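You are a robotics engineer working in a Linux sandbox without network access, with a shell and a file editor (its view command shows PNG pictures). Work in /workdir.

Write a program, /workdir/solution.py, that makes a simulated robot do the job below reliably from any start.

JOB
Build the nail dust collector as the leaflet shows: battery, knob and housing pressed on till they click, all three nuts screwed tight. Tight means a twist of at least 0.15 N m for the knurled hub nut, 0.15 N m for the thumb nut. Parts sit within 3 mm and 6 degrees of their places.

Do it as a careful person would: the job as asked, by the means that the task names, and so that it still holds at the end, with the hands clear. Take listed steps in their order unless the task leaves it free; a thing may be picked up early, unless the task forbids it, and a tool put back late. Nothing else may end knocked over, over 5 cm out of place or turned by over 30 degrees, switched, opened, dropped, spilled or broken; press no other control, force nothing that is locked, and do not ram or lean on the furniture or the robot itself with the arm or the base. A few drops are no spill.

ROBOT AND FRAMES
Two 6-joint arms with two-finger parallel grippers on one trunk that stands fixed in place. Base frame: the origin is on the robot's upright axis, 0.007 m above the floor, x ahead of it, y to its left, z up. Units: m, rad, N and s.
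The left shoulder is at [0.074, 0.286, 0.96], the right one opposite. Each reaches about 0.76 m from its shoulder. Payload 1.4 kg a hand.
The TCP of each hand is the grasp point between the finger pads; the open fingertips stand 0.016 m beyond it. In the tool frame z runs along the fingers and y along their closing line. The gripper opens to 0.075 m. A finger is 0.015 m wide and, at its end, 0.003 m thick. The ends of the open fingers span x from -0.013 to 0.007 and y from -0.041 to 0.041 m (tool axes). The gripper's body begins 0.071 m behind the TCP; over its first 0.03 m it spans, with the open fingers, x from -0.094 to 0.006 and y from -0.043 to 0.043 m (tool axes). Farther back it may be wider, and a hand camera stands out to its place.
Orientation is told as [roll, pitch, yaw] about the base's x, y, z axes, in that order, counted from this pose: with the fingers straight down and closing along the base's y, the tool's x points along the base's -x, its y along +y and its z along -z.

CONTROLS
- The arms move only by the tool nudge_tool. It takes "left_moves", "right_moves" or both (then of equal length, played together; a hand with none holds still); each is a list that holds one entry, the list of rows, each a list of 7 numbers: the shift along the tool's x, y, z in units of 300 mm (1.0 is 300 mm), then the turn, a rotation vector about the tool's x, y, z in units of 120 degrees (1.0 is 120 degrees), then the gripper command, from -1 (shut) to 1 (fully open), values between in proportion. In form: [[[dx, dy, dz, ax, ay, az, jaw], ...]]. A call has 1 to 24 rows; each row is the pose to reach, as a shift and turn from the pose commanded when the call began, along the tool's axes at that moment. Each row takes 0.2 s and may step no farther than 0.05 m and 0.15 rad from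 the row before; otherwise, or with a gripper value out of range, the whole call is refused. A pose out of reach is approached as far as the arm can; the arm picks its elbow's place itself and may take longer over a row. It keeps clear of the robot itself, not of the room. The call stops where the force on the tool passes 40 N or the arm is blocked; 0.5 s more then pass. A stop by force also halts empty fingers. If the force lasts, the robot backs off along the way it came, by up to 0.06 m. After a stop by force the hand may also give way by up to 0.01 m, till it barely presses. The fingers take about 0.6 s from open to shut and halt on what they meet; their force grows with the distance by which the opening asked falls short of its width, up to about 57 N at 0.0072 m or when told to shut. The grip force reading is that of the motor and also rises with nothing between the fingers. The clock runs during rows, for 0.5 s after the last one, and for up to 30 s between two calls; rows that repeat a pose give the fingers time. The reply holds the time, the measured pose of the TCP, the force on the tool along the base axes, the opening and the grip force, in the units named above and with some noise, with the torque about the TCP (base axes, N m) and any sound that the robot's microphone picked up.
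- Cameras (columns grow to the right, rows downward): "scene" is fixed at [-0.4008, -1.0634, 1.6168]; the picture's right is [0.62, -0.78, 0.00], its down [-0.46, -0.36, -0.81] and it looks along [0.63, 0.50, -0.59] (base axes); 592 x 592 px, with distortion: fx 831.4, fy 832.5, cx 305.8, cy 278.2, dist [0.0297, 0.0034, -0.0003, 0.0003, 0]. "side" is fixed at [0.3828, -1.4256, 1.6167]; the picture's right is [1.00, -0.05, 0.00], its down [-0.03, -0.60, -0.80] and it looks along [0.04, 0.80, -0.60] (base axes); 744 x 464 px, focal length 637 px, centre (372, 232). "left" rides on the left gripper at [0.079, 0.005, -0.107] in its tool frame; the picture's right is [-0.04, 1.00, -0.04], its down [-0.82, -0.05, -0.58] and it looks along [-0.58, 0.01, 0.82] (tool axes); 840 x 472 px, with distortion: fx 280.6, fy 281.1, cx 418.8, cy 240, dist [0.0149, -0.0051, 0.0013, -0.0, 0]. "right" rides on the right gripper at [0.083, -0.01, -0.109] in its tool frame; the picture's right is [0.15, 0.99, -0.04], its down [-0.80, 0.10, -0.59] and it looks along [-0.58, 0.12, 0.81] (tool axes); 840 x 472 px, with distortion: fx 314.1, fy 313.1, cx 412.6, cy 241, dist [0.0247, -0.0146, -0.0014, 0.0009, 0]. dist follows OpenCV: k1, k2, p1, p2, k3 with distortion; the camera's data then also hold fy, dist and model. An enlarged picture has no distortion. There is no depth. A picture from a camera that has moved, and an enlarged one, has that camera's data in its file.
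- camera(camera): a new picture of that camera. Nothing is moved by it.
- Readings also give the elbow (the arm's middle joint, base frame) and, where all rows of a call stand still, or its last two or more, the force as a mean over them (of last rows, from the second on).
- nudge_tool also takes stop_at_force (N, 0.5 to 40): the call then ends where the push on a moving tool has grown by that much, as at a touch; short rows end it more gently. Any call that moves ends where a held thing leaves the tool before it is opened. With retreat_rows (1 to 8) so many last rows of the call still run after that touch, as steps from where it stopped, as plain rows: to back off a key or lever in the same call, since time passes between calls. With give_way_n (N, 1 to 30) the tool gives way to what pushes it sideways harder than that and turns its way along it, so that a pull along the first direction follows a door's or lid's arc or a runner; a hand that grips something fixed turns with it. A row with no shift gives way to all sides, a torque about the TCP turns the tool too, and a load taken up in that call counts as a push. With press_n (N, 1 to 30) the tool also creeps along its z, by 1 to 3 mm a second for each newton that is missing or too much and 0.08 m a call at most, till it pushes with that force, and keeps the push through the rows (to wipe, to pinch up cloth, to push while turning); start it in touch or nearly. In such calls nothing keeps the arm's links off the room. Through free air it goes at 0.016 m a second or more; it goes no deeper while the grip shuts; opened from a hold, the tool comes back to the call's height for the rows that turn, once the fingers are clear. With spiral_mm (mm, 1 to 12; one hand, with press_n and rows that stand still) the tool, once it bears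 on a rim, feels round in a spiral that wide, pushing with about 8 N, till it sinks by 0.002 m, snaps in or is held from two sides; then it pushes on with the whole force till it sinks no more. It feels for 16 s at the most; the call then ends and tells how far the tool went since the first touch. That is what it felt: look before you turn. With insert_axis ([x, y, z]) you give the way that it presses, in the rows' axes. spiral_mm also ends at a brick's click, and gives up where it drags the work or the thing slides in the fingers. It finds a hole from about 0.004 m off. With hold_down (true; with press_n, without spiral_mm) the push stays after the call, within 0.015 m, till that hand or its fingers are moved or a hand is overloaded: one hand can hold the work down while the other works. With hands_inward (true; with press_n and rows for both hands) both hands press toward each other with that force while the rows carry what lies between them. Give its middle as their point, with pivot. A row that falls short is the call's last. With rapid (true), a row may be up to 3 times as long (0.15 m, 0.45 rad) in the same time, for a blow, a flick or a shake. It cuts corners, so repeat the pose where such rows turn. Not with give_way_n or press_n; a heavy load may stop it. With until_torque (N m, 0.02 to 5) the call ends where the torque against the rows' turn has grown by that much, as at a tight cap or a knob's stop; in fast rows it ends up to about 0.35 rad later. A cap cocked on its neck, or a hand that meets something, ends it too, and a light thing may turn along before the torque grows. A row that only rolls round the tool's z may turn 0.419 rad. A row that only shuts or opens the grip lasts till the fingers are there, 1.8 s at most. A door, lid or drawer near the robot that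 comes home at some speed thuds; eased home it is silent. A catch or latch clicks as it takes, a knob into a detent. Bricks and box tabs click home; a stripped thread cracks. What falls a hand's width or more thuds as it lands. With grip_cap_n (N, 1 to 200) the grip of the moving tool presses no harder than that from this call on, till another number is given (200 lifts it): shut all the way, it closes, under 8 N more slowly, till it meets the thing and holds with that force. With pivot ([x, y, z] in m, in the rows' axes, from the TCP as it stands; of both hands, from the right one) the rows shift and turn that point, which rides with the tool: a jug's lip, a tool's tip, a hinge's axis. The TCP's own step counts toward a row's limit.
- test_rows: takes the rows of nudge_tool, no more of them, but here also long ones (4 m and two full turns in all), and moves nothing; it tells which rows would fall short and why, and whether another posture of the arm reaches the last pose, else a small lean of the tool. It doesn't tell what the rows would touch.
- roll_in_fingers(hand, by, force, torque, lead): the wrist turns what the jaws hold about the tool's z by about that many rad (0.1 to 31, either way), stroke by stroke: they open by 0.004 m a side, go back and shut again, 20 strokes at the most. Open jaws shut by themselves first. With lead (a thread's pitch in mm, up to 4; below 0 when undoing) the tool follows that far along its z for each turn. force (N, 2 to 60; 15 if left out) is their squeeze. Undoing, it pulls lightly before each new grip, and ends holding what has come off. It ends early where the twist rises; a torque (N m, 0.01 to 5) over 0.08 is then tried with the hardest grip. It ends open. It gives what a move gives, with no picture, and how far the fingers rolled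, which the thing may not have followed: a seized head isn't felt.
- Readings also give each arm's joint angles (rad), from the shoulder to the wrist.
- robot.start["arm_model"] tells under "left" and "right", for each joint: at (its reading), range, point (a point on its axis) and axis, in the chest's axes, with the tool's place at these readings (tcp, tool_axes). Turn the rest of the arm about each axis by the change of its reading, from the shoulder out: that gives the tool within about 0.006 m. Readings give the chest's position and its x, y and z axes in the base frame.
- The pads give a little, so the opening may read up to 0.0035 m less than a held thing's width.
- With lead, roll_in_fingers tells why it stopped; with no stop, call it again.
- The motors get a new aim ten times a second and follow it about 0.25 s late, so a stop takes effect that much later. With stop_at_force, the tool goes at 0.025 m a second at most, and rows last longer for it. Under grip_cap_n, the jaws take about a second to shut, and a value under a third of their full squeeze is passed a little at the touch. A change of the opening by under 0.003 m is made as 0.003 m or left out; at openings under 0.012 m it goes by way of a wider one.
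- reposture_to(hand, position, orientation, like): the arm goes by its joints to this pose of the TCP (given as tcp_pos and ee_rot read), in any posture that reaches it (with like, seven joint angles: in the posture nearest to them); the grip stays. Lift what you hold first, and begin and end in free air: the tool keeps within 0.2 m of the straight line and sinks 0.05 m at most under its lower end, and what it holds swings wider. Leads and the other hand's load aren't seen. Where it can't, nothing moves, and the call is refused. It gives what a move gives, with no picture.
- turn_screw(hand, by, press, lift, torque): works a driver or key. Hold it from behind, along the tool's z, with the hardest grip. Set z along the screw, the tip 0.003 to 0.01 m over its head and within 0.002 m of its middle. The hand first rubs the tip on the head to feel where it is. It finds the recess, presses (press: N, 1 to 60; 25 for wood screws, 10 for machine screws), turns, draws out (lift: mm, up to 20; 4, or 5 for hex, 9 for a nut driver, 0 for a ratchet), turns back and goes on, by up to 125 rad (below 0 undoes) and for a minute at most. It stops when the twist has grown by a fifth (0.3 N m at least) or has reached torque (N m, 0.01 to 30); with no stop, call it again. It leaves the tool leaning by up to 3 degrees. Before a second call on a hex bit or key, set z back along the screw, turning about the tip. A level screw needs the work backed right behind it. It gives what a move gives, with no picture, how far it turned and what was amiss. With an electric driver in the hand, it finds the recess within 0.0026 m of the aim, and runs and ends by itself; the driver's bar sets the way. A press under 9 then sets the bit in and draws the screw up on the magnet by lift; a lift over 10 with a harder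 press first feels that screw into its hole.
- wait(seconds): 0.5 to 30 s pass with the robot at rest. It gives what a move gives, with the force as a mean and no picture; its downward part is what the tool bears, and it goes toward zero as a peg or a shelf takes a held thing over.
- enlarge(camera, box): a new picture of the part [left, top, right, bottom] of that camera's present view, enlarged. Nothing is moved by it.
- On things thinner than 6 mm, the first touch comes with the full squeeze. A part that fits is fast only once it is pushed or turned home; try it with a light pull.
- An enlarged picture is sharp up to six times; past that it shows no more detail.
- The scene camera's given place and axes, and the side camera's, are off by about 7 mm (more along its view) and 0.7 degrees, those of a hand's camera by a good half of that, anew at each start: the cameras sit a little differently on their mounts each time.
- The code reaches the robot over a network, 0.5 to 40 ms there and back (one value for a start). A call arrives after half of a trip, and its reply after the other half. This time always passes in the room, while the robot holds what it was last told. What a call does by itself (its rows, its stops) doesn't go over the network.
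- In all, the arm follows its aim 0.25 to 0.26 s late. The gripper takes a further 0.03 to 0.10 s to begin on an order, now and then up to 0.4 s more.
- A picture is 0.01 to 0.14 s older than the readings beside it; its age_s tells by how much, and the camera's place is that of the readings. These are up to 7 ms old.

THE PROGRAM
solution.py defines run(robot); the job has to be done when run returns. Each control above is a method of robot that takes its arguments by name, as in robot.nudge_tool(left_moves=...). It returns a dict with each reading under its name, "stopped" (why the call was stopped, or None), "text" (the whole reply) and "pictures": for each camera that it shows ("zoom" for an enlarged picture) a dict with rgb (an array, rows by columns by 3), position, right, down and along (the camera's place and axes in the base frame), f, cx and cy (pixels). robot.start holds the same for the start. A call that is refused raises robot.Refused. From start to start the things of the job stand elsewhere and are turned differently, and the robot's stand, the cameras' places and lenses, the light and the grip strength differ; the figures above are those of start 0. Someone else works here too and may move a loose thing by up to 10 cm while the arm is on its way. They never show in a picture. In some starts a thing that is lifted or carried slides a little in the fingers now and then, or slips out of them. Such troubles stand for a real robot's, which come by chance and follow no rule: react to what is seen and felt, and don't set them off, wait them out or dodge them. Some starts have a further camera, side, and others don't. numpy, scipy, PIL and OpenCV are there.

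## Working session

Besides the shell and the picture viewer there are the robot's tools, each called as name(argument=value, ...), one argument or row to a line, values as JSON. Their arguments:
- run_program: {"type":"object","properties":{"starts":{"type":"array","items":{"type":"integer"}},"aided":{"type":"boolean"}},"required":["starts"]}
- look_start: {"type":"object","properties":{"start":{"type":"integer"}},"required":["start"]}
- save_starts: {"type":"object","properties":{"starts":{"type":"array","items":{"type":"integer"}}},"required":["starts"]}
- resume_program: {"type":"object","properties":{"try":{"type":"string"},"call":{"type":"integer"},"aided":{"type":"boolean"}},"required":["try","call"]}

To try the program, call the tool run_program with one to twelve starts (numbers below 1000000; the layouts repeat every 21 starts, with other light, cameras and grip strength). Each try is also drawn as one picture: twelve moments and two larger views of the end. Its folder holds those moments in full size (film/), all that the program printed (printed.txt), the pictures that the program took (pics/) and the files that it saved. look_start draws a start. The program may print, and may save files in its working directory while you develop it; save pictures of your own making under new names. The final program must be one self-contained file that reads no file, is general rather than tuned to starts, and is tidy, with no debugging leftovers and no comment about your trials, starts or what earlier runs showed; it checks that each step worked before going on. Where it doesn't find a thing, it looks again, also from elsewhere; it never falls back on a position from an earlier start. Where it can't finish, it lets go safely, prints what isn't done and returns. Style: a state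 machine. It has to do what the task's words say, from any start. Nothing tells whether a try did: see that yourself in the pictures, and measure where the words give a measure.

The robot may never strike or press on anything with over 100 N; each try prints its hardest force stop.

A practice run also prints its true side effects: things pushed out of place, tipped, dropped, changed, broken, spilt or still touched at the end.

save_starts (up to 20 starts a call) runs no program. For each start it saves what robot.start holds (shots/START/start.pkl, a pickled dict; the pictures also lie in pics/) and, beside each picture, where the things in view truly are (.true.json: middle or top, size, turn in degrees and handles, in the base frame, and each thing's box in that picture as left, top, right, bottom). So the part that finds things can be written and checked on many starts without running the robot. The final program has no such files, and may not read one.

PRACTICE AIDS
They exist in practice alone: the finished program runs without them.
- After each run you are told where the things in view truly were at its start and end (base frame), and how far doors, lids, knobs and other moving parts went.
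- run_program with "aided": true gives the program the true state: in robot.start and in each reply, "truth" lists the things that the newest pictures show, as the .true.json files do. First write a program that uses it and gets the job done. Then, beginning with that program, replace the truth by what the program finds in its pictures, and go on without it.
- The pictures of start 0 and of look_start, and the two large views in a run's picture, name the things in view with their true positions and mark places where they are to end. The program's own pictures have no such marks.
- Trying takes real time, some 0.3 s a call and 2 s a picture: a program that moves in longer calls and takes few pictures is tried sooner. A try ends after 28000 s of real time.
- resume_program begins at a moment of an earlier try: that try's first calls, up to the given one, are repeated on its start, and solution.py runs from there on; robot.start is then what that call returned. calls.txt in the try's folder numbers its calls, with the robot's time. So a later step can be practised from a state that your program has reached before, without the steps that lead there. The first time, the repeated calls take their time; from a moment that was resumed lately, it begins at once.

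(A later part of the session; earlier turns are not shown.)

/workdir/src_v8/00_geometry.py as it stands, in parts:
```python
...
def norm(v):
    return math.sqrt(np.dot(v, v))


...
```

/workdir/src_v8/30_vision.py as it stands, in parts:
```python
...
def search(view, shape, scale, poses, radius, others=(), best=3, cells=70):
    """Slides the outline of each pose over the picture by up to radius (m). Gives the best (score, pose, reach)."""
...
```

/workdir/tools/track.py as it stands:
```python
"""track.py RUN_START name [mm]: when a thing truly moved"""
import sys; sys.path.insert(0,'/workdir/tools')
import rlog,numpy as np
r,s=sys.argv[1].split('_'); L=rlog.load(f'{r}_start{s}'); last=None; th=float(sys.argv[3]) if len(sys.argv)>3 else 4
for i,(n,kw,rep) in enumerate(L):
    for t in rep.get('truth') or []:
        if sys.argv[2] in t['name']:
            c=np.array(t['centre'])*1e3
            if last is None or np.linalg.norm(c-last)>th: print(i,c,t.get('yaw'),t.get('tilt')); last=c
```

```bash
cd /workdir && export OMP_NUM_THREADS=1 && ./lg 044_368 566 590 | cut -c1-140; python tools/track.py 044_368 chassis 3| tail -5;  python tools/track.py 044_368 housing 3 | head
```

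```text
566 p213  mv r 3 F [-2.5 -0.8 -1.4] w 34.1 0.0 z 0.8178 
567 p213  mv r 3 F [-1.2 0.6 -0.7] w 34.1 0.0 z 0.8475 
567 p213  STATE choose housing scale 0.990 cpu 72 real 1372 
567 p213  STATE approach housing housing left cost 2.4 seat r 0.50 tilt 21 w 8 
568 p213  mv r 18 F [2.0 -0.1 1.4] w 74.6 0.0 z 1.0322 
569 p213  mv r 7 F [0.3 0.0 0.6] w 74.6 0.1 z 1.0407 
570 p213  mv l 13 F [0.7 0.3 0.6] w 24.4 0.1 z 0.9107 
571 p214  exam left housing ok 0.82 sh 0.50 [560.2 249. 787.5] err [8.1 -1.2 -1.4] tilt 1/0 
572 p214  mv l 4 F [1.6 -0.1 0.5] w 24.4 0.1 z 0.8684 
573 p215  sight l housing ok 0.68 sh 0.59 su 0 [0.3 -1. 0. 0.8 -3.2 0.7] err [8.1 -2. -1.5] tilt 1/0 
573 p215  STATE grasp housing 
574 p215  mv l 9 F [0.0 -0.9 0.5] w 24.4 0.1 z 0.8071 
575 p216  sight l housing ok 0.73 sh 0.74 su 0 [-0.1 -0.2 0.2 -1. -0.4 1.3] err [8.4 -2.2 -1.7] tilt 1/0 
576 p216  mv l 3 F [-1.3 -0.6 0.1] w 24.4 0.1 z 0.8028 
577 p216  mv l 1 F [-0.3 -0.4 0.8] w 7.4 56.9 z 0.8025 
578 p216  mv l 3 F [-4.1 0.9 -1.9] w 7.4 56.9 z 0.8287 
579 p217  sight l housing ok 0.71 sh 0.68 su 1 [-1. 0.1 -0.1 -4.3 0.6 2.9] err [9.2 -1.4 -1.] tilt 1/1 
579 p217  STATE carry housing housing left cost 2.0 seat r 0.50 tilt 20 w 7 
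580 p217  mv l 18 F [0.5 13.0 28.2] w 3.6 56.9 z 0.8822 
581 p217  mv l 3 F [0.8 3.5 -0.5] w 3.4 56.7 z 0.8742 
581 p217  CALL nudge_tool | stopped in row 2 (left hand): the force on the tool passed its limit at 44 N (the readings are from after the st
581 p217  SETBACK carry the left arm was stopped: stopped in row 2 (left hand): the force on the tool passed its limit at 44 N (the readings
581 p217  STATE recover housing 
582 p217  mv r 0 F [-0.7 0.0 -0.9] w 74.6 0.0 z 1.0405 
583 p217  mv l 2 F [-2.1 4.1 -0.9] w 3.4 57.5 z 0.8739 
584 p217  mv l 5 F [-2.0 3.2 -2.7] w 3.4 56.6 z 0.9066 
584 p217  STATE choose housing scale 0.990 cpu 73 real 1417 
584 p217  STATE carry housing housing left cost 2.3 [558.8 248.4] r 0.54 tilt 21 w 8 
585 p217  mv l 18 F [0.8 -0.5 1.5] w 3.1 57.2 z 0.8263 
585 p217  STATE set_down housing 
586 p218  sight l housing NO 0.18 sh 0.62 su 20 [0. 0. 0. 0. 0. 0.] err [11. -0.4 17.] tilt 1/3 
586 p218  held housing NO 0.10/0.71 err [11. -0.4 17.] tilt 1/3 
587 p219  sight l housing ok 0.83 sh 0.74 su 15 [6.2 3.5 16.8 -26.5 -57.3 1.3] err [8. 0.1 -1.] tilt 3/3 
587 p219  held housing ok 0.11/0.83 err [8. 0.1 -1.] tilt 3/3 
588 p219  mv l 3 F [-2.4 1.0 -1.3] w 3.1 56.7 z 0.8272 
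589 p219  mv l 1 F [-0.9 0.0 0.5] w 3.1 56.9 z 0.825 
590 p219  mv l 1 F [-2.6 -0.2 2.4] w 3.1 57.2 z 0.8238 
91 [562. -92. 802.] -83.0 3
93 [466. -97. 779.] -83.0 1
95 [467. -95. 763.] -84.0 1
97 [468. -95. 759.] -84.0 0
580 [ 464. -102.  758.] -83.0 0
0 [551. 250. 789.] 30.0 0
578 [549. 249. 815.] 30.0 1
580 [500.  -8. 860.] -74.0 27
581 [488.   5. 844.] -78.0 8
584 [486. -13. 876.] -80.0 6
585 [553. 241. 793.] 30.0 3
588 [549. 252. 791.] 30.0 1
605 [548. 251. 816.] 30.0 1
607 [464. -64. 849.] -83.0 1
608 [465. -64. 824.] -83.0 1
```

```bash
cd /workdir && export OMP_NUM_THREADS=1 && ./lg 044_347 170 284 'fit|STATE|SETB' | cut -c1-110 | head -70
```

```text
170 p79  fit [1.5 -0.1 32.9 8.5 -25.8 3.8] lag [-0.7 1.3 -0.7] F [-2. 0.3 -0.2] 
172 p80  fit [-0.2 -0.3 16.5 0. -2. -5.1] lag [-0.1 1.1 -0.5] F [-1.8 -0.5 -0.6] 
174 p81  fit [-2.3 -1.2 14.8 -16.8 37.8 -4.1] lag [0.2 1.1 -1.3] F [-0.1 0.3 -1.2] 
176 p82  fit [-1.5 -1.2 16.9 -16.5 37.4 -4.] lag [-0.9 1.4 -0.2] F [-1.8 -0.3 -1.6] 
178 p83  fit [-2.1 -1.4 15.3 -12.7 20.6 -1.7] lag [0.3 1. 1.] F [2.7 1.3 -0.5] 
180 p84  fit [-0.9 -1.1 17.6 -5.7 0.2 -1.3] lag [0.7 1.7 1.2] F [3.3 1.1 -1.] 
182 p85  fit [1.6 0.7 19.9 2.7 -3.9 -1.4] lag [-0.9 1.9 0.1] F [-2.8 -0.4 -0.9] 
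184 p86  fit [0.7 0.4 19.2 1.8 -1.4 -1.] lag [-1. 1.7 0.3] F [1.1 0.6 0.1] 
186 p87  fit [-0.8 -0.2 16.1 -1.1 1. 4.3] lag [0.1 1. 0.2] F [0.3 0.7 -0.9] 
188 p88  fit [-2.7 -1.3 16. -13.3 24.6 3.4] lag [1.1 1.1 -1.7] F [-3.3 -0.8 -0.3] 
190 p89  fit [-2.2 -1.3 17.1 -13. 23.4 3.5] lag [0.1 1.6 0.7] F [0.7 1. -1.7] 
192 p90  fit [-3.4 -1.8 17.3 -10.5 24.9 0.1] lag [2.3 2.6 0.9] F [0.3 -0.1 -0.1] 
194 p91  fit [0.9 -1.2 18.9 -4.8 -10.4 3.1] lag [2. 3.5 1.6] F [2.7 0.6 -0.7] 
196 p92  fit [3.4 0.2 20.9 -2.5 -12.2 -5.5] lag [-0.1 2.7 -0.3] F [-2.4 -0.5 -1.2] 
198 p93  fit [1.2 1.8 20.6 7.2 -2.8 0.4] lag [-1. 1.5 -0.4] F [2.6 0.8 1.5] 
200 p94  fit [0.3 1.5 20.8 5.6 3.4 -0.1] lag [-0.7 1.2 -0.4] F [-0.5 0.6 -0.1] 
202 p95  fit [-0.7 1.2 21.2 4. 6.7 0.1] lag [0.2 0.9 1.5] F [-0.4 0.8 -1.3] 
204 p96  fit [0.4 1.4 20.2 6.4 -2. -0.2] lag [-0.5 0.2 -1.6] F [0.5 0.1 3.7] 
207 p97  fit [0.2 1.1 22.4 6.1 -0.6 -0.] lag [-0.9 0.7 -0.1] F [-2.8 -0.1 -1.5] 
209 p98  fit [0.2 -0.1 20. -1. 0.1 -0.9] lag [-1.3 -0.4 -1.1] F [-2.4 -1.8 -1.] 
211 p99  fit [-0.7 -1.5 18.2 -5. 1. -1.4] lag [-0.9 0.7 -2.2] F [-0.5 0.1 1.] 
213 p100  fit [-0.9 -1.9 17.1 -5.5 -0.5 -0.8] lag [-0.5 1.7 -3.7] F [-0.4 -0.2 6.6] 
215 p101  fit [-1.1 -2.2 17.9 -7.1 -0.2 -0.6] lag [-0.7 1.7 0.7] F [-1.5 -0.6 -0.7] 
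217 p102  fit [0.9 -1.5 18.1 -1.7 -2.2 0.2] lag [-0.3 3.8 -0.5] F [-0.9 -0.7 -0.9] 
219 p103  fit [1. -1.6 17.8 -3.1 -2.3 -0.2] lag [0.3 3.9 -1.1] F [-1.9 -2. 1.1] 
221 p104  fit [1.5 -1.4 18. -4.6 -1.5 -1.] lag [0. 4.4 -0.7] F [0.6 -1.1 0.8] 
223 p105  fit [1.6 -1.3 18.2 -5.6 4.3 1.6] lag [-0.6 5.5 -0.4] F [-2.4 -2.6 0.1] 
225 p106  fit [1.5 -1.3 18.4 -6.4 0.8 3.2] lag [-0.9 6.3 -0.4] F [2.2 -0.3 0.9] 
227 p107  fit [1.4 -1.4 18.4 -5.7 -5.5 -0.4] lag [-0.8 7.3 -0.1] F [2.7 -1.5 0.9] 
229 p108  fit [1.1 -0.6 19.3 -7.5 -4. 1.8] lag [-0.7 7.5 -0.8] F [-2.3 -2.5 0.2] 
231 p109  fit [1.1 -1. 18.3 -3.8 3.9 -0.4] lag [-0.9 8.8 -2.6] F [-2.5 -2.4 1.1] 
233 p110  fit [0.8 -1.6 17.7 -7.3 3. -1.6] lag [-0.4 9.6 -4.7] F [2.4 -1.9 7.4] 
235 p111  fit [0.6 -1.3 18.6 -6.4 4.4 -1.6] lag [-0.7 9.4 0.9] F [-2.5 -3.9 -1.2] 
237 p112  fit [0.5 -1.2 18.8 -6.7 -8.7 0.5] lag [-1.6 9.5 -0.7] F [2.6 -2. 2.3] 
239 p113  fit [0.5 -1.3 18.2 -2.6 -9.4 4.4] lag [-2.2 9.9 -1.4] F [2. -2.7 1.6] 
241 p114  fit [0.5 -1.4 18. 2.4 -4.2 2.6] lag [-3.2 10.5 -2.2] F [-2.2 -4. 0.1] 
243 p115  fit [0.1 -1.7 17.4 -2.9 -1.5 1.] lag [-3.8 11. -2.4] F [-1.8 -3.6 3.] 
246 p116  fit [-2.4 -2.4 18.8 -9.3 5.1 2.5] lag [0.6 2.5 1.1] F [2. 0. -1.3] 
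248 p117  fit [-0.2 -0.5 20.8 -4. -0.5 2.6] lag [-0.3 1.7 0.7] F [0. 0.8 -0.7] 
250 p118  fit [-0.2 -1.1 18.7 -2.6 -1. 4.] lag [-0.9 2.2 -0.1] F [0.4 0.3 0.2] 
252 p119  fit [-1. -2. 17.6 -5.8 -0.7 3.7] lag [-0.5 2.9 -2.] F [1.5 -0.7 3.6] 
254 p120  fit [-0.8 -1.8 17. -3.9 -3.6 1.7] lag [-0.2 3.4 -3.8] F [-1.7 -0.6 7.4] 
256 p121  fit [-1.1 -2.2 17.9 -4.8 -2.8 1.9] lag [-0.5 3.4 0.7] F [-1.2 -1. 1.] 
258 p122  fit [-0.7 -1.9 17.8 -5.3 0.3 1.1] lag [0.2 4.1 0.] F [-1.8 -1.5 -0.6] 
260 p123  fit [-0.5 -1.9 17.6 -1.1 1.6 -2.] lag [0.7 5.1 -0.5] F [-3.1 -1.3 -0.8] 
262 p124  fit [-0.5 -1.8 17.7 -1.8 2.2 -2.] lag [1.6 5.1 -1.1] F [-2.3 -2.8 1.5] 
264 p125  fit [-0.3 -1.7 17.9 -3.3 7.7 -2.4] lag [1.7 5.5 -2.] F [-3.3 -1.6 2.5] 
266 p126  fit [-0.2 -1.7 17.6 -2.1 4.5 -1.8] lag [2.3 6.2 -4.] F [1.9 0.1 8.8] 
268 p127  fit [-0.4 -1.8 18.1 -3.1 4.9 -2.1] lag [1.9 6. 0.8] F [-1.1 -0.8 0.] 
270 p128  fit [-0.3 -2. 17.8 -3.7 -2.1 -2.] lag [2.2 7.4 0.1] F [1.6 -1.2 3.8] 
272 p129  fit [-0.2 -1.6 18.2 -9.9 -3.3 -0.4] lag [1.8 8.2 0.3] F [-1.8 -3.6 0.7] 
274 p130  fit [0. -0.9 19.6 -10. -3. 2.6] lag [1.3 8.4 0.6] F [-0.6 -2.5 -0.3] 
276 p131  fit [-0.7 7.2 21.5 26.3 2.3 1.2] lag [1.5 3.5 -0.1] F [-2.3 -0.4 -0.4] 
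278 p132  fit [0.1 7.5 20.8 26.9 -4. 1.6] lag [0.5 1.1 1.1] F [1.1 0.5 0.] 
280 p133  fit [-0.4 2.8 25.2 5.1 1.7 1.1] lag [-0.1 0.4 0.4] F [-1.7 0.3 -0.1] 
282 p134  fit [-0.9 2.5 24.6 4.9 2.8 2.1] lag [-0.1 -0. 0.7] F [1.5 0. -0.8] 
283 p134  SETBACK insert the battery could not be lined up 
283 p134  STATE recover battery 
```

```bash
cd /workdir && export OMP_NUM_THREADS=1 && ./lg 044_347 158 176 | cut -c1-130;  ./lg 044_347 213 213 | cut -c1-130; python tools/show.py 044_start347 2 700 78 80 81 101
```

```text
158 p74  exam right battery ok 0.91 sh 1.00 [507.2 -404.6 771.4] err [7.5 -0.1 2.4] tilt 0/0 
158 p74  STATE choose battery scale 0.990 cpu 30 real 309 
158 p74  STATE approach battery battery right cost 0.3 seat r 0.46 tilt 7 w 34 
159 p74  mv r 17 F [0.4 0.1 -0.9] w 49.9 0.0 z 0.8655 
160 p75  exam right battery ok 0.90 sh 0.95 [507.6 -410.2 767.4] err [7.5 -0.2 0.8] tilt 0/0 
161 p75  mv r 4 F [0.5 0.6 0.6] w 49.9 0.1 z 0.8282 
162 p76  sight r battery ok 0.87 sh 0.95 su 0 [0.7 -0.5 0.3 -0.7 3.1 1.4] err [7.2 -0.6 0.6] tilt 0/0 
162 p76  STATE grasp battery 
163 p76  mv r 7 F [-2.2 0.4 0.6] w 49.9 0.2 z 0.7859 
164 p77  sight r battery ok 0.88 sh 0.96 su 0 [0.2 0.4 0.2 -0.6 -0.2 -0.3] err [7.1 -0.3 0.5] tilt 0/0 
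165 p77  mv r 3 F [1.1 -0.6 0.1] w 49.9 0.1 z 0.7839 
166 p77  mv r 1 F [-0.3 -0.5 0.1] w 33.1 57.1 z 0.784 
167 p77  mv r 3 F [-2.5 1.3 -2.0] w 33.1 57.0 z 0.8114 
168 p78  sight r battery ok 0.80 sh 0.89 su 1 [-0.4 0.4 -0.4 -7.2 -2.3 -5.7] err [7.1 0.2 1.] tilt 0/0 
168 p78  STATE carry battery battery right cost 0.5 seat r 0.46 tilt 7 w 33 
169 p78  mv r 11 F [-2.0 0.3 -0.2] w 33.1 57.1 z 0.8279 
169 p78  STATE insert battery 
170 p79  sight r chassis ok 0.82 sh 0.46 su 0 [0.4 -0.7 0.1 1.1 0.9 2.] err [8.1 1.5 0.5] tilt 0/0 
170 p79  sight r battery ok 0.74 sh 0.92 su 4 [-0.1 -0.2 1.2 2.1 -23.2 3.3] err [7. 1. 1.7] tilt 2/2 
170 p79  held battery ok 0.40/0.74 err [7. 1. 1.7] tilt 2/2 
170 p79  fit [1.5 -0.1 32.9 8.5 -25.8 3.8] lag [-0.7 1.3 -0.7] F [-2. 0.3 -0.2] 
171 p79  mv r 4 F [-1.8 -0.5 -0.6] w 33.1 56.5 z 0.8118 
172 p80  sight r chassis ok 0.84 sh 0.45 su 0 [0.2 0.4 0. -0.8 0. 0.1] err [7.9 1.5 0.5] tilt 0/0 
172 p80  sight r battery NO 0.77 sh 0.92 su 16 [0. 0. 0. 0. 0. 0.] err [6.5 1.1 1.3] tilt 1/1 
172 p80  held battery ok 0.58/0.74 err [6.5 1.1 1.3] tilt 1/1 
172 p80  fit [-0.2 -0.3 16.5 0. -2. -5.1] lag [-0.1 1.1 -0.5] F [-1.8 -0.5 -0.6] 
173 p80  mv r 4 F [-0.1 0.3 -1.2] w 33.1 56.5 z 0.8098 
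174 p81  sight r chassis ok 0.84 sh 0.45 su 0 [0.1 0. 0. 0. -0.2 -0.1] err [7.7 1.5 0.5] tilt 0/0 
174 p81  sight r battery ok 0.83 sh 0.92 su 8 [2. -0.8 -0.7 11.9 40.7 -2.1] err [5.1 0.5 2.7] tilt 2/1 
174 p81  held battery ok 0.58/0.83 err [5.1 0.5 2.7] tilt 2/1 
174 p81  fit [-2.3 -1.2 14.8 -16.8 37.8 -4.1] lag [0.2 1.1 -1.3] F [-0.1 0.3 -1.2] 
175 p81  mv r 1 F [-1.8 -0.3 -1.6] w 33.1 57.1 z 0.8115 
176 p82  sight r chassis ok 0.82 sh 0.45 su 1 [-0.4 -0.3 -0.1 -0.1 -1. 0.8] err [7.6 1.4 0.5] tilt 0/0 
176 p82  sight r battery NO 0.72 sh 0.92 su 12 [0. 0. 0. 0. 0. 0.] err [5.8 0.4 2.7] tilt 2/1 
176 p82  held battery ok 0.59/0.83 err [5.8 0.4 2.7] tilt 2/1 
176 p82  fit [-1.5 -1.2 16.9 -16.5 37.4 -4.] lag [-0.9 1.4 -0.2] F [-1.8 -0.3 -1.6] 
213 p100  sight r chassis ok 0.83 sh 0.46 su 1 [0.4 0.1 0.4 -0.1 1.1 -0.5] err [7.2 1.6 0.6] tilt 0/0 
213 p100  held battery ok 0.62/0.67 err [3.2 -0.3 4.] tilt 0/5 
213 p100  fit [-0.9 -1.9 17.1 -5.5 -0.5 -0.8] lag [-0.5 1.7 -3.7] F [-0.4 -0.2 6.6] 
```

View /tmp/m.png

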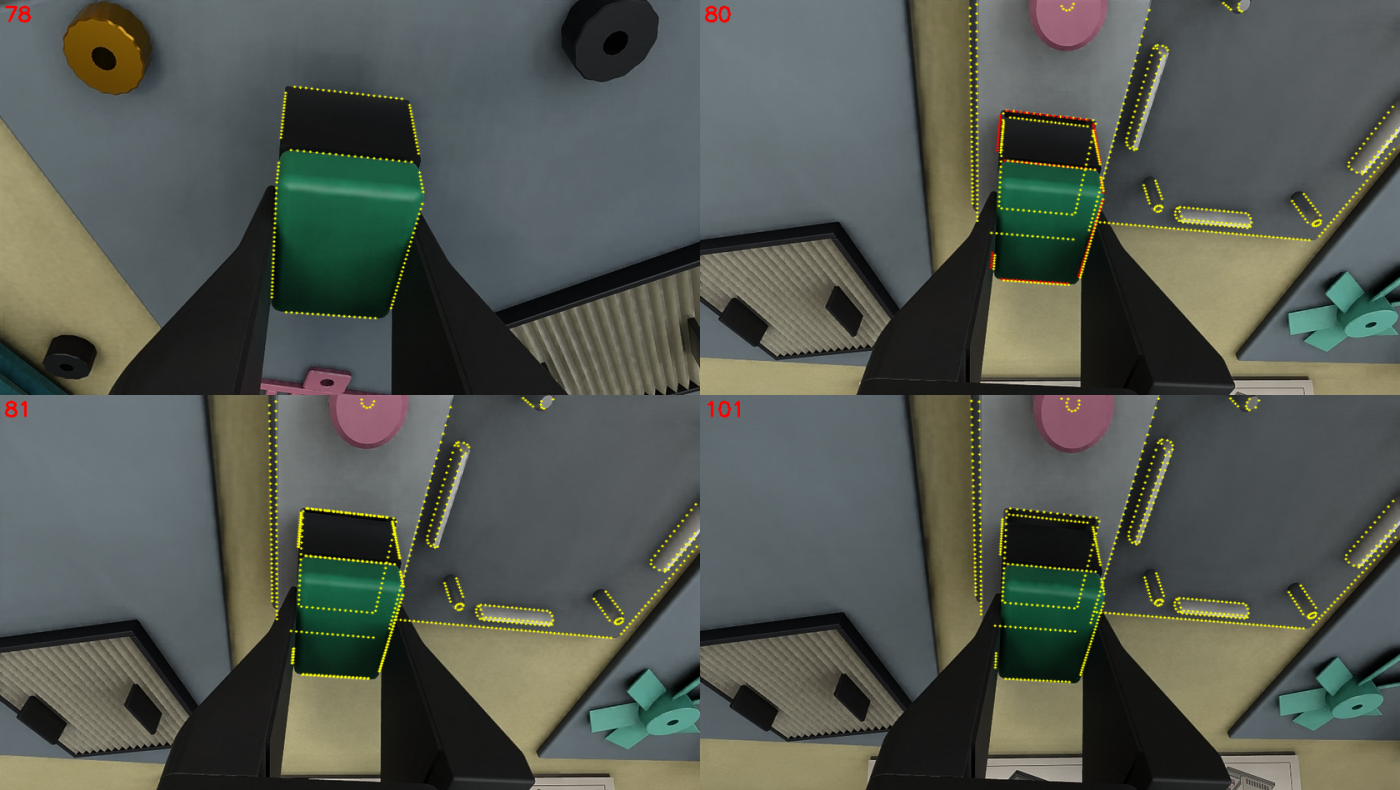

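```bash
cd /workdir && python - <<'E'
import glob,re,collections,numpy as np
n=0
for d in sorted(glob.glob('runs/0[34]*/my.txt')+glob.glob('runs/02[5-9]*/my.txt')):
    st=None; ev=[]; looks=0; ce=None
    for l in open(d):
        if 'STATE' in l: st=l.split('STATE')[1].split()[:2]
        if st==['insert','battery']:
            looks+=' fit ' in l
            m=re.search(r'sight . chassis ok.*err \[(.*?)\]',l)
            if m: ce=np.array(m[1].split(),float)
            m=re.search(r'sight . battery ok ([\d.]+).*su (\d+) \[(.*?)\] err \[(.*?)\] tilt (\S+)',l)
            if m and ce is not None: ev.append(f"{l.split()[0][1:]}:{np.linalg.norm(np.array(m[4].split(),float)-ce):.1f}mm,{m[5]}")
    n+=1
    if ev or looks>14: print(d[5:17],looks,ev[:6])
print(n)
E
sed -n '/def battery_shape/,/return/p' src/25_parts.py; cat src/30_vision.py
```

```text
025_start240 8 ['115:1.9mm,0/1', '121:2.5mm,1/0']
026_start247 11 ['123:2.6mm,2/2']
034_start261 9 ['120:1.9mm,1/1']
034_start269 7 ['115:0.7mm,0/0']
034_start271 7 ['125:2.0mm,1/0']
034_start272 11 ['116:1.6mm,1/0']
038_start332 9 ['112:1.7mm,1/0']
042_start355 11 ['172:2.1mm,1/0']
043_start366 8 ['121:1.8mm,1/0', '123:1.3mm,0/0']
044_start347 116 ['170:1.7mm,2/2', '174:3.5mm,2/1', '188:4.2mm,1/3', '192:5.7mm,1/3', '194:5.9mm,1/5']
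044_start370 11 ['117:3.6mm,0/2']
110
def battery_shape():
    s = Shape(1.5)
    s.box(span(16.9), span(22.85), (0, 30.8), BLACK, 1.5, "bz")
    s.box(span(16.9), span(22.85), (27.3, 43.3), GREEN, 3.5, "tz")
    for place, (x, y) in zip(quarter_turns(), [(16.9, 21), (22.85, 15)] * 2):
        s.border(*apply(place, [(x, -y, 30.8), (x, y, 30.8)]), place[:3, 0], -UP, GREEN)
    return s.done()


# ---------------------------------------------------------------- pictures and edge fitting

def ramp(x, low, high):
    return np.clip((x - low) / (high - low), 0, 1)


def likeness(rgb, material):
    """How well colours suit a material (0 to 1), and a value that falls where the material ends."""
    r, g, b = np.moveaxis(np.log(rgb + 12), -1, 0)
    light = (r + g + b) / 3
    tint = np.maximum(np.abs(r - g), np.abs(b - g) * 0.8)
    if material == BLUE:
        value = b - (r + g) / 2
        return ramp(value, 0.3, 0.55) * ramp(b - g, 0.15, 0.3), value
    if material == PINK:
        return ramp(r - g, 0.1, 0.22) * ramp(b - g + 0.7 * (r - g), 0.0, 0.1), r - g + 0.5 * (b - g)
    if material == GREEN:
        return ramp(g - r, 0.14, 0.3) * ramp(g - b + 0.25 * (g - r), -0.08, 0.02), g - r + 0.3 * (g - b)
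    if material == BRASS:
        return ramp(r - b, 0.3, 0.6), r - b
    if material == BLACK:
        return ramp(-light, -4.75, -4.25) * ramp(-tint, -0.4, -0.25), -light
    if material == SLATE:
        return ramp(-tint, -0.35, -0.2) * ramp(b - r, -0.35, -0.15), b - r - light
    if material == GREY:
        return ramp(-tint, -0.3, -0.17) * ramp(light, 3.9, 4.4) * ramp(b - r, -0.35, -0.2), None
    if material == WHITE:
        return ramp(-tint, -0.3, -0.17) * ramp(light, 4.0, 4.6), light
    if material == PAPER:
        return ramp(-tint, -0.22, -0.12) * ramp(light, 4.5, 4.9), None
    return np.ones_like(light), (-light if material == HOLE else None)


def contrast(inside, outside):
    step = inside - outside
    grey = step.mean(-1, keepdims=True)
    return np.sqrt(grey[..., 0] ** 2 + np.sum((step - grey) ** 2, -1))


def edge_response(inside, outside, material, step):
    """How much two colours look like the inside and the outside of an edge of that material (0 to 1)."""
    strength = (step / (3.0 + 0.02 * (inside + outside).mean(-1))) ** 2
    suits, value = likeness(inside, material)
    response = strength / (strength + 2) * (0.25 + 0.75 * suits)
    if value is not None:
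        response *= 0.15 + 0.85 * ramp(value - likeness(outside, material)[1], -0.02, 0.04)
    return response


class View:
    """An undistorted picture."""

    def __init__(self, picture):
        self.rgb = picture["rgb"].astype(np.float32)
        self.f = picture["f"]
        self.centre = np.array([picture["cx"], picture["cy"]]) - 0.5
        self.size = np.array(self.rgb.shape[1::-1])
        self.blurred = {}

    def project(self, points):
        return points[..., :2] / np.maximum(points[..., 2:], 1e-3) * self.f + self.centre

    def ray(self, uv):
        return np.append((np.asarray(uv) - self.centre) / self.f, 1.0)

    def contains(self, uv, border=3):
        return np.all((uv > border) & (uv < self.size - 1 - border), -1)

    def colours(self, uv, blur):
        blur = round(blur, 1)
        if blur not in self.blurred:
            self.blurred[blur] = cv2.GaussianBlur(self.rgb, (0, 0), blur)
        return cv2.remap(self.blurred[blur], uv.astype(np.float32), None, cv2.INTER_LINEAR,
                         borderMode=cv2.BORDER_REPLICATE)


class Outline:
    """The edge points of a shape that a view shows. T and the others' poses are in the camera's frame."""

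    def __init__(self, view, shape, scale, T, others=(), most=400, clip=True):
        eye = inv(T)[:3, 3] / scale
        points, across, material, shown = shape.outline(eye)
        self.share = 1 / max(shown.sum(), 1)
        seen = apply(T, points * scale)
        shown &= seen[:, 2] > 0.03
        if clip:
            shown &= view.contains(view.project(seen))
        index = np.flatnonzero(shown)[:3 * most]
        self.share *= shown.sum() / max(len(index), 1)
        points, across, material = points[index], across[index], material[index]
        reach = np.linalg.norm(points - eye, axis=1)
        hidden, behind = np.zeros(len(index), bool), None
        for side in (-0.3 * MM, 0.5 * MM):
            probe = points + across * side
            hits, materials = [shape.hits(eye, probe)], [shape.materials]
            solid = np.flatnonzero(shape.owner[index] >= 0)
            hits[0][shape.owner[index][solid], solid] = np.inf
            probe = apply(T, probe * scale)
            for other, other_scale, other_T in others:
                middle = apply(other_T, other.middle * other_scale)
                if len(index) and np.linalg.norm(np.cross(unit(probe), middle), axis=1).min() < other.extent * other_scale:
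                    back = inv(other_T)
                    hits.append(other.hits(back[:3, 3] / other_scale, apply(back, probe) / other_scale))
                    materials.append(other.materials)
            hits = np.vstack(hits)
            nearest = (hits.min(0) - 1) * reach
            hidden |= nearest < np.where(shape.owner[index] < 0, -3 * MM, -1.2 * MM)
            behind = np.where(np.isfinite(nearest), np.concatenate(materials)[hits.argmin(0)], -1)
        material = np.where(behind == material, CREASE, material)
        self.share *= np.sum(~hidden)
        keep = np.flatnonzero(~hidden & (shape.creases | (material != CREASE)))[:most]
        self.index, self.points, self.material = index[keep], points[keep] * scale, material[keep]
        self.weight = np.where(self.material == CREASE, 0.4, np.where(self.material == STEEL, 0.6, 1.0))
        self.uv = view.project(apply(T, self.points))
        along = view.project(apply(T, self.points + shape.tangent[self.index] * 1e-4)) - self.uv
        out = view.project(apply(T, self.points + across[keep] * 1e-4)) - self.uv
        normal = unit(along[:, ::-1] * (1, -1))
        self.normal = normal * np.sign(np.sum(normal * out, 1) + 1e-12)[:, None]


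def edge_candidates(view, outline, step, count, depth):
    """Along each point's normal, the four best edges: their distances in pixels and their responses."""
    n = outline.normal
    uv = outline.uv[:, None] + n[:, None] * (np.arange(-count - depth, count + depth + 1) * step)[None, :, None]
    sideways = (n[:, ::-1] * (1, -1))[:, None] * step * 1.7
    colours = sum(view.colours(uv + sideways * k, 0.8 * step) for k in (-1, 0, 1)) / 3
    slope = contrast(colours[:, :-2], colours[:, 2:])[:, depth - 2:depth + 2 * count + 1]
    before, here, after = slope[:, :-2], slope[:, 1:-1], slope[:, 2:]
    response = np.zeros_like(here)
    for material in np.unique(outline.material):
        rows = outline.material == material
        response[rows] = edge_response(colours[rows, :-2 * depth], colours[rows, 2 * depth:], material, 1.5 * here[rows])
    response *= (here >= before) & (here > after)
    place = np.arange(-count, count + 1) + np.clip((after - before) / (4 * here - 2 * (before + after) + 1e-6), -1, 1)
    best = np.argsort(-response, 1)[:, :4]
    return np.take_along_axis(place, best, 1) * step, np.take_along_axis(response, best, 1)


def edge_jacobian(view, outline, T):
    """How the points move along their normals as T is nudged."""
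    arm = outline.points @ T[:3, :3].T
    p = arm + T[:3, 3]
    n = outline.normal
    g = np.column_stack([n, -np.sum(n * p[:, :2], 1) / p[:, 2]]) * (view.f / p[:, 2:])
    return np.hstack([g, np.cross(arm, g)]), np.sum((view.project(p) - outline.uv) * n, 1)


class Fit:
    """A shape's pose in the camera's frame, drawn to the picture's edges from a start within reach pixels."""

    def __init__(self, view, shape, scale, start, expected, covariance, others=(), reach=12.0):
        self.T, self.score, self.share, self.count = start, 0.0, 0.0, 0
        firmness = np.linalg.inv(covariance)
        reaches = [reach / 2.5 ** k for k in range(4) if reach / 2.5 ** k > 5.5] + [5.0, 4.0]
        for reach in reaches:
            outline = Outline(view, shape, scale, self.T, others, 500 if reach < 4.5 else 250)
            if len(outline.uv) < 20:
                return
            step = max(1.0, round(reach / 10))
            depth = min(4, max(2, round(1.2 * MM * view.f / norm(self.T[:3, 3]) / step)))
            places, responses = edge_candidates(view, outline, step, int(reach / step) + 1, depth)
            for sigma in np.geomspace(reach / 2.5, reach / 5, 5):
                J, moved = edge_jacobian(view, outline, self.T)
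                misses = places - moved[:, None]
                odds = responses ** 2 * np.exp(-0.5 * (misses / sigma) ** 2)
                total = odds.sum(1)
                miss = np.sum(odds * misses, 1) / (total + 1e-9)
                weight = outline.weight * total / (total + 0.1) / sigma ** 2 * min(1.0, 80 / len(miss))
                self.information, pull = J.T @ (J * weight[:, None]), J.T @ (weight * miss)
                change = np.linalg.solve(self.information + firmness, pull + firmness @ gap(expected, self.T))
                self.T, self.pull = nudged(self.T, change), pull - self.information @ change
        slack = max(1.2, 0.25 * MM * view.f / norm(self.T[:3, 3]))
        self.matched = np.max(responses * np.exp(-0.5 * (misses / slack) ** 2), 1)
        self.score = float(np.average(self.matched, weights=outline.weight))
        self.outline, self.share, self.count = outline, outline.share, len(miss)


def search(view, shape, scale, poses, radius, others=(), best=3, cells=70):
    """Slides the outline of each pose over the picture by up to radius (m). Gives the best (score, pose, reach)."""
    outlines = [(T, Outline(view, shape, scale, T, others, 110, clip=False)) for T in poses]
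    outlines = [(T, o) for T, o in outlines if len(o.uv) > 15]
    if not outlines:
        return []
    middle = apply(poses[0], shape.middle * scale)
    per_metre = view.f / max(middle[2], 0.05)
    step = max(1.0, min(2 * shape.extent / 24, max(2 * shape.extent / cells, 0.8 * MM)) * per_metre)
    span = int(radius * per_metre / step) + 1
    every = np.vstack([o.uv for _, o in outlines]).clip(-0.5 * view.size, 1.5 * view.size)
    origin = every.min(0) - (span + 1) * step
    width, height = ((every.max(0) - origin) / step).astype(int) + span + 3
    grid = origin + np.stack(np.meshgrid(np.arange(width), np.arange(height)), -1) * step
    inside = view.contains(grid, 0)
    maps = {}

    def response_map(material, direction):
        if (material, direction) not in maps:
            n = rot_z(direction * math.pi / 8)[:2, 0] * step
            t = n[::-1] * (1, -1)
            a, b, c, d = (view.colours(grid + k, 0.6 * step) for k in (-1.2 * n, 1.2 * n, t, -t))
            across, along = contrast(a, b), contrast(c, d)
            response = edge_response(a, b, material, across) * across ** 2 / (across ** 2 + 5 * along ** 2 + 20)
            maps[material, direction] = np.where(inside, response, np.float32(0.2))
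        return maps[material, direction]

    found = []
    for T, outline in outlines:
        cell = np.rint((outline.uv.clip(-0.5 * view.size, 1.5 * view.size) - origin) / step).astype(int) - span
        directions = np.rint(np.arctan2(outline.normal[:, 1], outline.normal[:, 0]) * 8 / math.pi).astype(int) % 16
        total = np.zeros((2 * span + 1, 2 * span + 1), np.float32)
        for (u, v), direction, material, weight in zip(cell.tolist(), directions.tolist(), outline.material.tolist(),
                                                       (outline.weight / outline.weight.sum()).tolist()):
            total += weight * response_map(material, direction)[v:v + 2 * span + 1, u:u + 2 * span + 1]
        peaks = np.argwhere(total == cv2.dilate(total, np.ones((5, 5), np.uint8)))
        centre = apply(T, shape.middle * scale)
        for v, u in peaks[np.argsort(-total[peaks[:, 0], peaks[:, 1]])[:best]]:
            to = view.ray(view.project(centre) + (np.array([u, v]) - span) * step) * centre[2]
            found.append((float(total[v, u]), shifted(T, to - centre), 3.0 * step + 3))
    distinct = []
    for item in sorted(found, key=lambda item: -item[0]):
        gaps = (gap(item[1], other[1]) for other in distinct)
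        if len(distinct) < best and all(norm(d[:3]) * per_metre > 3 * step or norm(d[3:]) > 15 * DEG for d in gaps):
            distinct.append(item)
    return distinct
```

```bash
cd /workdir && export OMP_NUM_THREADS=1 && ./lg 044_370 598 616 | cut -c1-130;  ./lg 044_370 634 700 'STATE|SETB|sight|exam' | cut -c1-130; python tools/track.py 044_370 housing 3 | head -14
```

```text
598 p230  mv r 18 F [0.9 -0.4 1.1] w 74.6 0.1 z 1.0338 
599 p230  mv r 4 F [0.3 0.6 0.9] w 74.6 0.1 z 1.0386 
600 p230  mv l 14 F [-1.3 0.7 0.7] w 24.0 0.0 z 0.9174 
601 p231  exam left housing ok 0.88 sh 0.79 [598. 84.1 785.3] err [5. 6.7 -1.9] tilt 0/0 
602 p231  mv l 4 F [2.8 -1.5 1.3] w 24.0 0.0 z 0.8747 
603 p232  sight l housing ok 0.89 sh 0.63 su 5 [6.2 -1.6 0.9 5.1 1.3 0.9] err [1.1 6.8 -2.8] tilt 1/0 
603 p232  STATE grasp housing 
604 p232  mv l 9 F [0.1 0.5 1.2] w 24.0 0.0 z 0.8118 
605 p233  sight l housing ok 0.84 sh 0.56 su 2 [2.9 -0.9 0.4 0.6 5.2 1.6] err [-0.3 7.2 -3.2] tilt 0/0 
606 p233  mv l 3 F [2.2 -0.2 -0.1] w 24.0 0.0 z 0.8046 
607 p234  sight l housing ok 0.82 sh 0.56 su 1 [0.1 -1.2 -0.2 1.5 -0.4 1.3] err [-0.6 6.8 -3.1] tilt 0/0 
608 p234  mv l 3 F [3.2 -1.0 -0.7] w 24.0 0.1 z 0.8083 
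609 p235  sight l housing ok 0.83 sh 0.58 su 3 [0.4 -2.1 -0.3 1.7 0.1 2.5] err [-0.9 6.4 -3.] tilt 0/0 
610 p235  mv l 3 F [2.3 -1.0 0.6] w 24.0 0.0 z 0.8098 
611 p235  mv l 1 F [4.5 -0.3 1.9] w 7.7 58.6 z 0.8084 
612 p235  mv l 3 F [2.5 -0.4 -2.1] w 3.5 58.5 z 0.8371 
613 p236  sight l housing NO 0.16 sh 0.66 su 9 [0. 0. 0. 0. 0. 0.] err [3.1 4.7 22.7] tilt 0/3 
614 p237  sight l housing NO 0.27 sh 0.65 su 30 [0. 0. 0. 0. 0. 0.] err [3.8 4.5 22.3] tilt 0/3 
614 p237  held housing NO 0.08/0.83 err [3.8 4.5 22.3] tilt 0/3 
615 p238  sight l housing ok 0.83 sh 0.76 su 15 [14. 0.6 21.8 -36.6 2.1 8.5] err [-1.2 4.8 -2.7] tilt 2/3 
615 p238  held housing ok 0.11/0.83 err [-1.2 4.8 -2.7] tilt 2/3 
615 p238  SETBACK grasp the housing has slid between the fingers 
615 p238  STATE recover housing 
616 p238  mv r 0 F [0.7 -0.5 0.7] w 74.6 0.1 z 1.0386 
634 p249  exam left housing ok 0.87 sh 0.70 [591.7 87.2 785.7] err [0.2 6.5 -1.5] tilt 0/0 
636 p250  sight l housing ok 0.78 sh 0.80 su 0 [1. -0.4 -0.1 1.8 0.6 0.3] err [-0.5 6.6 -1.6] tilt 0/0 
636 p250  STATE grasp housing 
638 p251  sight l housing ok 0.78 sh 0.66 su 1 [0.5 -2. 0.1 1.6 -1.1 2.4] err [-1. 6. -1.6] tilt 0/0 
640 p252  sight l housing ok 0.77 sh 0.66 su 0 [0.2 0.1 0.1 -0. -0.1 0.1] err [-1. 6.2 -1.7] tilt 0/0 
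644 p253  sight l housing NO 0.18 sh 0.66 su 2 [0. 0. 0. 0. 0. 0.] err [1.6 4.2 23.1] tilt 1/1 
645 p254  sight l housing NO 0.18 sh 0.65 su 1 [0. 0. 0. 0. 0. 0.] err [1.6 4.2 23.] tilt 1/1 
646 p255  sight l housing ok 0.81 sh 0.75 su 10 [13.1 0.7 19.6 14.6 -4.1 4.8] err [-0.6 5.8 0.] tilt 1/1 
646 p255  SETBACK grasp the housing has slid between the fingers 
646 p255  STATE recover housing 
653 p255  STATE recount housing 
655 p256  sight l grille ok 0.87 sh 0.61 su 0 [-0.5 1. 1.2 -0.8 0.4 -1.3] err [-0.9 6.3 -1.4] tilt 0/0 
656 p257  sight l filter ok 0.86 sh 0.73 su 1 [0.4 -0.6 -0.5 1.4 1.7 -1.] err [0. 5.1 -2.3] tilt 0/0 
657 p258  sight l thumb nut ok 0.91 sh 0.79 su 1 [-0.2 -0.1 0. 3.2 -0.5 2.3] err [-0.5 4. -2.] tilt 0/0 
658 p259  sight l thumb nut ok 0.89 sh 1.00 su 2 [-0.1 -0. 0.2 -0.4 1.7 -1.9] err [-1.3 4.6 -1.1] tilt 0/0 
658 p259  STATE search housing 
663 p264  exam side housing NO 0.31 sh 0.72 [507.4 -453. 790.9] 
664 p265  exam scene housing NO 0.48 sh 0.47 [613.9 125.8 729.9] 
665 p266  exam side housing ok 0.87 sh 0.91 [570.2 127. 749.9] err [-3. 4.2 -1.3] tilt 0/0 
665 p266  STATE choose housing scale 1.023 cpu 156 real 1764 
665 p266  STATE approach housing housing left cost 4.6 [505. 15.] r 0.57 tilt 14 w 8 
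667 p267  exam left housing ok 0.88 sh 0.82 [584. 88.2 785.7] err [-0.5 4.4 -1.5] tilt 0/0 
669 p268  sight l housing ok 0.75 sh 0.59 su 0 [-1.5 -0.2 0.2 -1.8 -4.6 -0.5] err [-1.2 3.6 -1.4] tilt 0/0 
671 p269  sight l housing ok 0.79 sh 0.54 su 0 [-0.9 0.5 -0.4 -1.2 -3. -2.] err [-1.3 3.3 -1.1] tilt 0/0 
673 p270  sight l housing ok 0.77 sh 0.62 su 0 [1.8 -0.3 -0.3 0.6 2.3 1.] err [-1.2 4.6 -1.2] tilt 0/0 
674 p270  STATE grasp housing 
676 p271  sight l housing ok 0.80 sh 0.69 su 0 [1.3 -0.1 -0.1 -0.3 0.4 -1.] err [-1.3 5.1 -1.2] tilt 0/0 
678 p272  sight l housing ok 0.79 sh 0.67 su 2 [-2.3 -0.5 0.7 1.3 -1.2 4.2] err [-1.5 4.5 -1.3] tilt 0/0 
680 p273  sight l housing ok 0.78 sh 0.66 su 0 [-0.7 -0.1 0.3 0.2 -0.4 0.9] err [-1.6 4.4 -1.3] tilt 0/0 
681 p273  SETBACK grasp the hand did not get to the housing 
681 p273  STATE recover housing 
686 p273  STATE choose housing scale 1.023 cpu 161 real 1797 
686 p273  STATE approach housing housing left cost 4.7 [505. 15.] r 0.57 tilt 7 w 8 
689 p274  exam left housing ok 0.87 sh 0.72 [585.4 88.4 785.7] err [1.9 9.7 -1.1] tilt 0/0 
691 p275  sight l housing ok 0.84 sh 0.62 su 3 [4. 2.4 1.2 2.9 1.5 4.6] err [-0.7 7.1 -2.] tilt 0/0 
693 p276  sight l housing ok 0.83 sh 0.71 su 1 [3.6 0.4 -0.2 -2.1 4.9 4.7] err [-0.8 5.3 -2.1] tilt 0/0 
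693 p276  STATE grasp housing 
695 p277  sight l housing ok 0.82 sh 0.60 su 2 [2.4 1.9 0.5 -1.3 0.5 4.3] err [-2.3 4.5 -2.3] tilt 0/0 
699 p278  sight l housing ok 0.72 sh 0.70 su 1 [-1.7 -0. 0.1 3.4 0.2 -2.] err [-2.4 5.1 -1.] tilt 0/1 
699 p278  STATE carry housing housing left cost 3.9 [505. 15.] r 0.56 tilt 7 w 8 
700 p278  STATE set_down housing 
0 [600.  81. 787.] 77.0 0
612 [595.  83. 790.] 78.0 3
619 [594.  84. 787.] 77.0 0
643 [589.  84. 788.] 77.0 1
698 [585.  84. 814.] 77.0 1
700 [507.  19. 787.] 75.0 0
703 [508.  16. 788.] 74.0 0
720 [504.  15. 813.] 73.0 1
722 [ 504. -225.  818.] 72.0 1
724 [ 516. -224.  809.] 74.0 0
726 [ 516. -225.  803.] 74.0 0
730 [ 519. -226.  805.] 74.0 1
734 [ 516. -226.  804.] 73.0 0
738 [ 517. -226.  801.] 73.0 1
```

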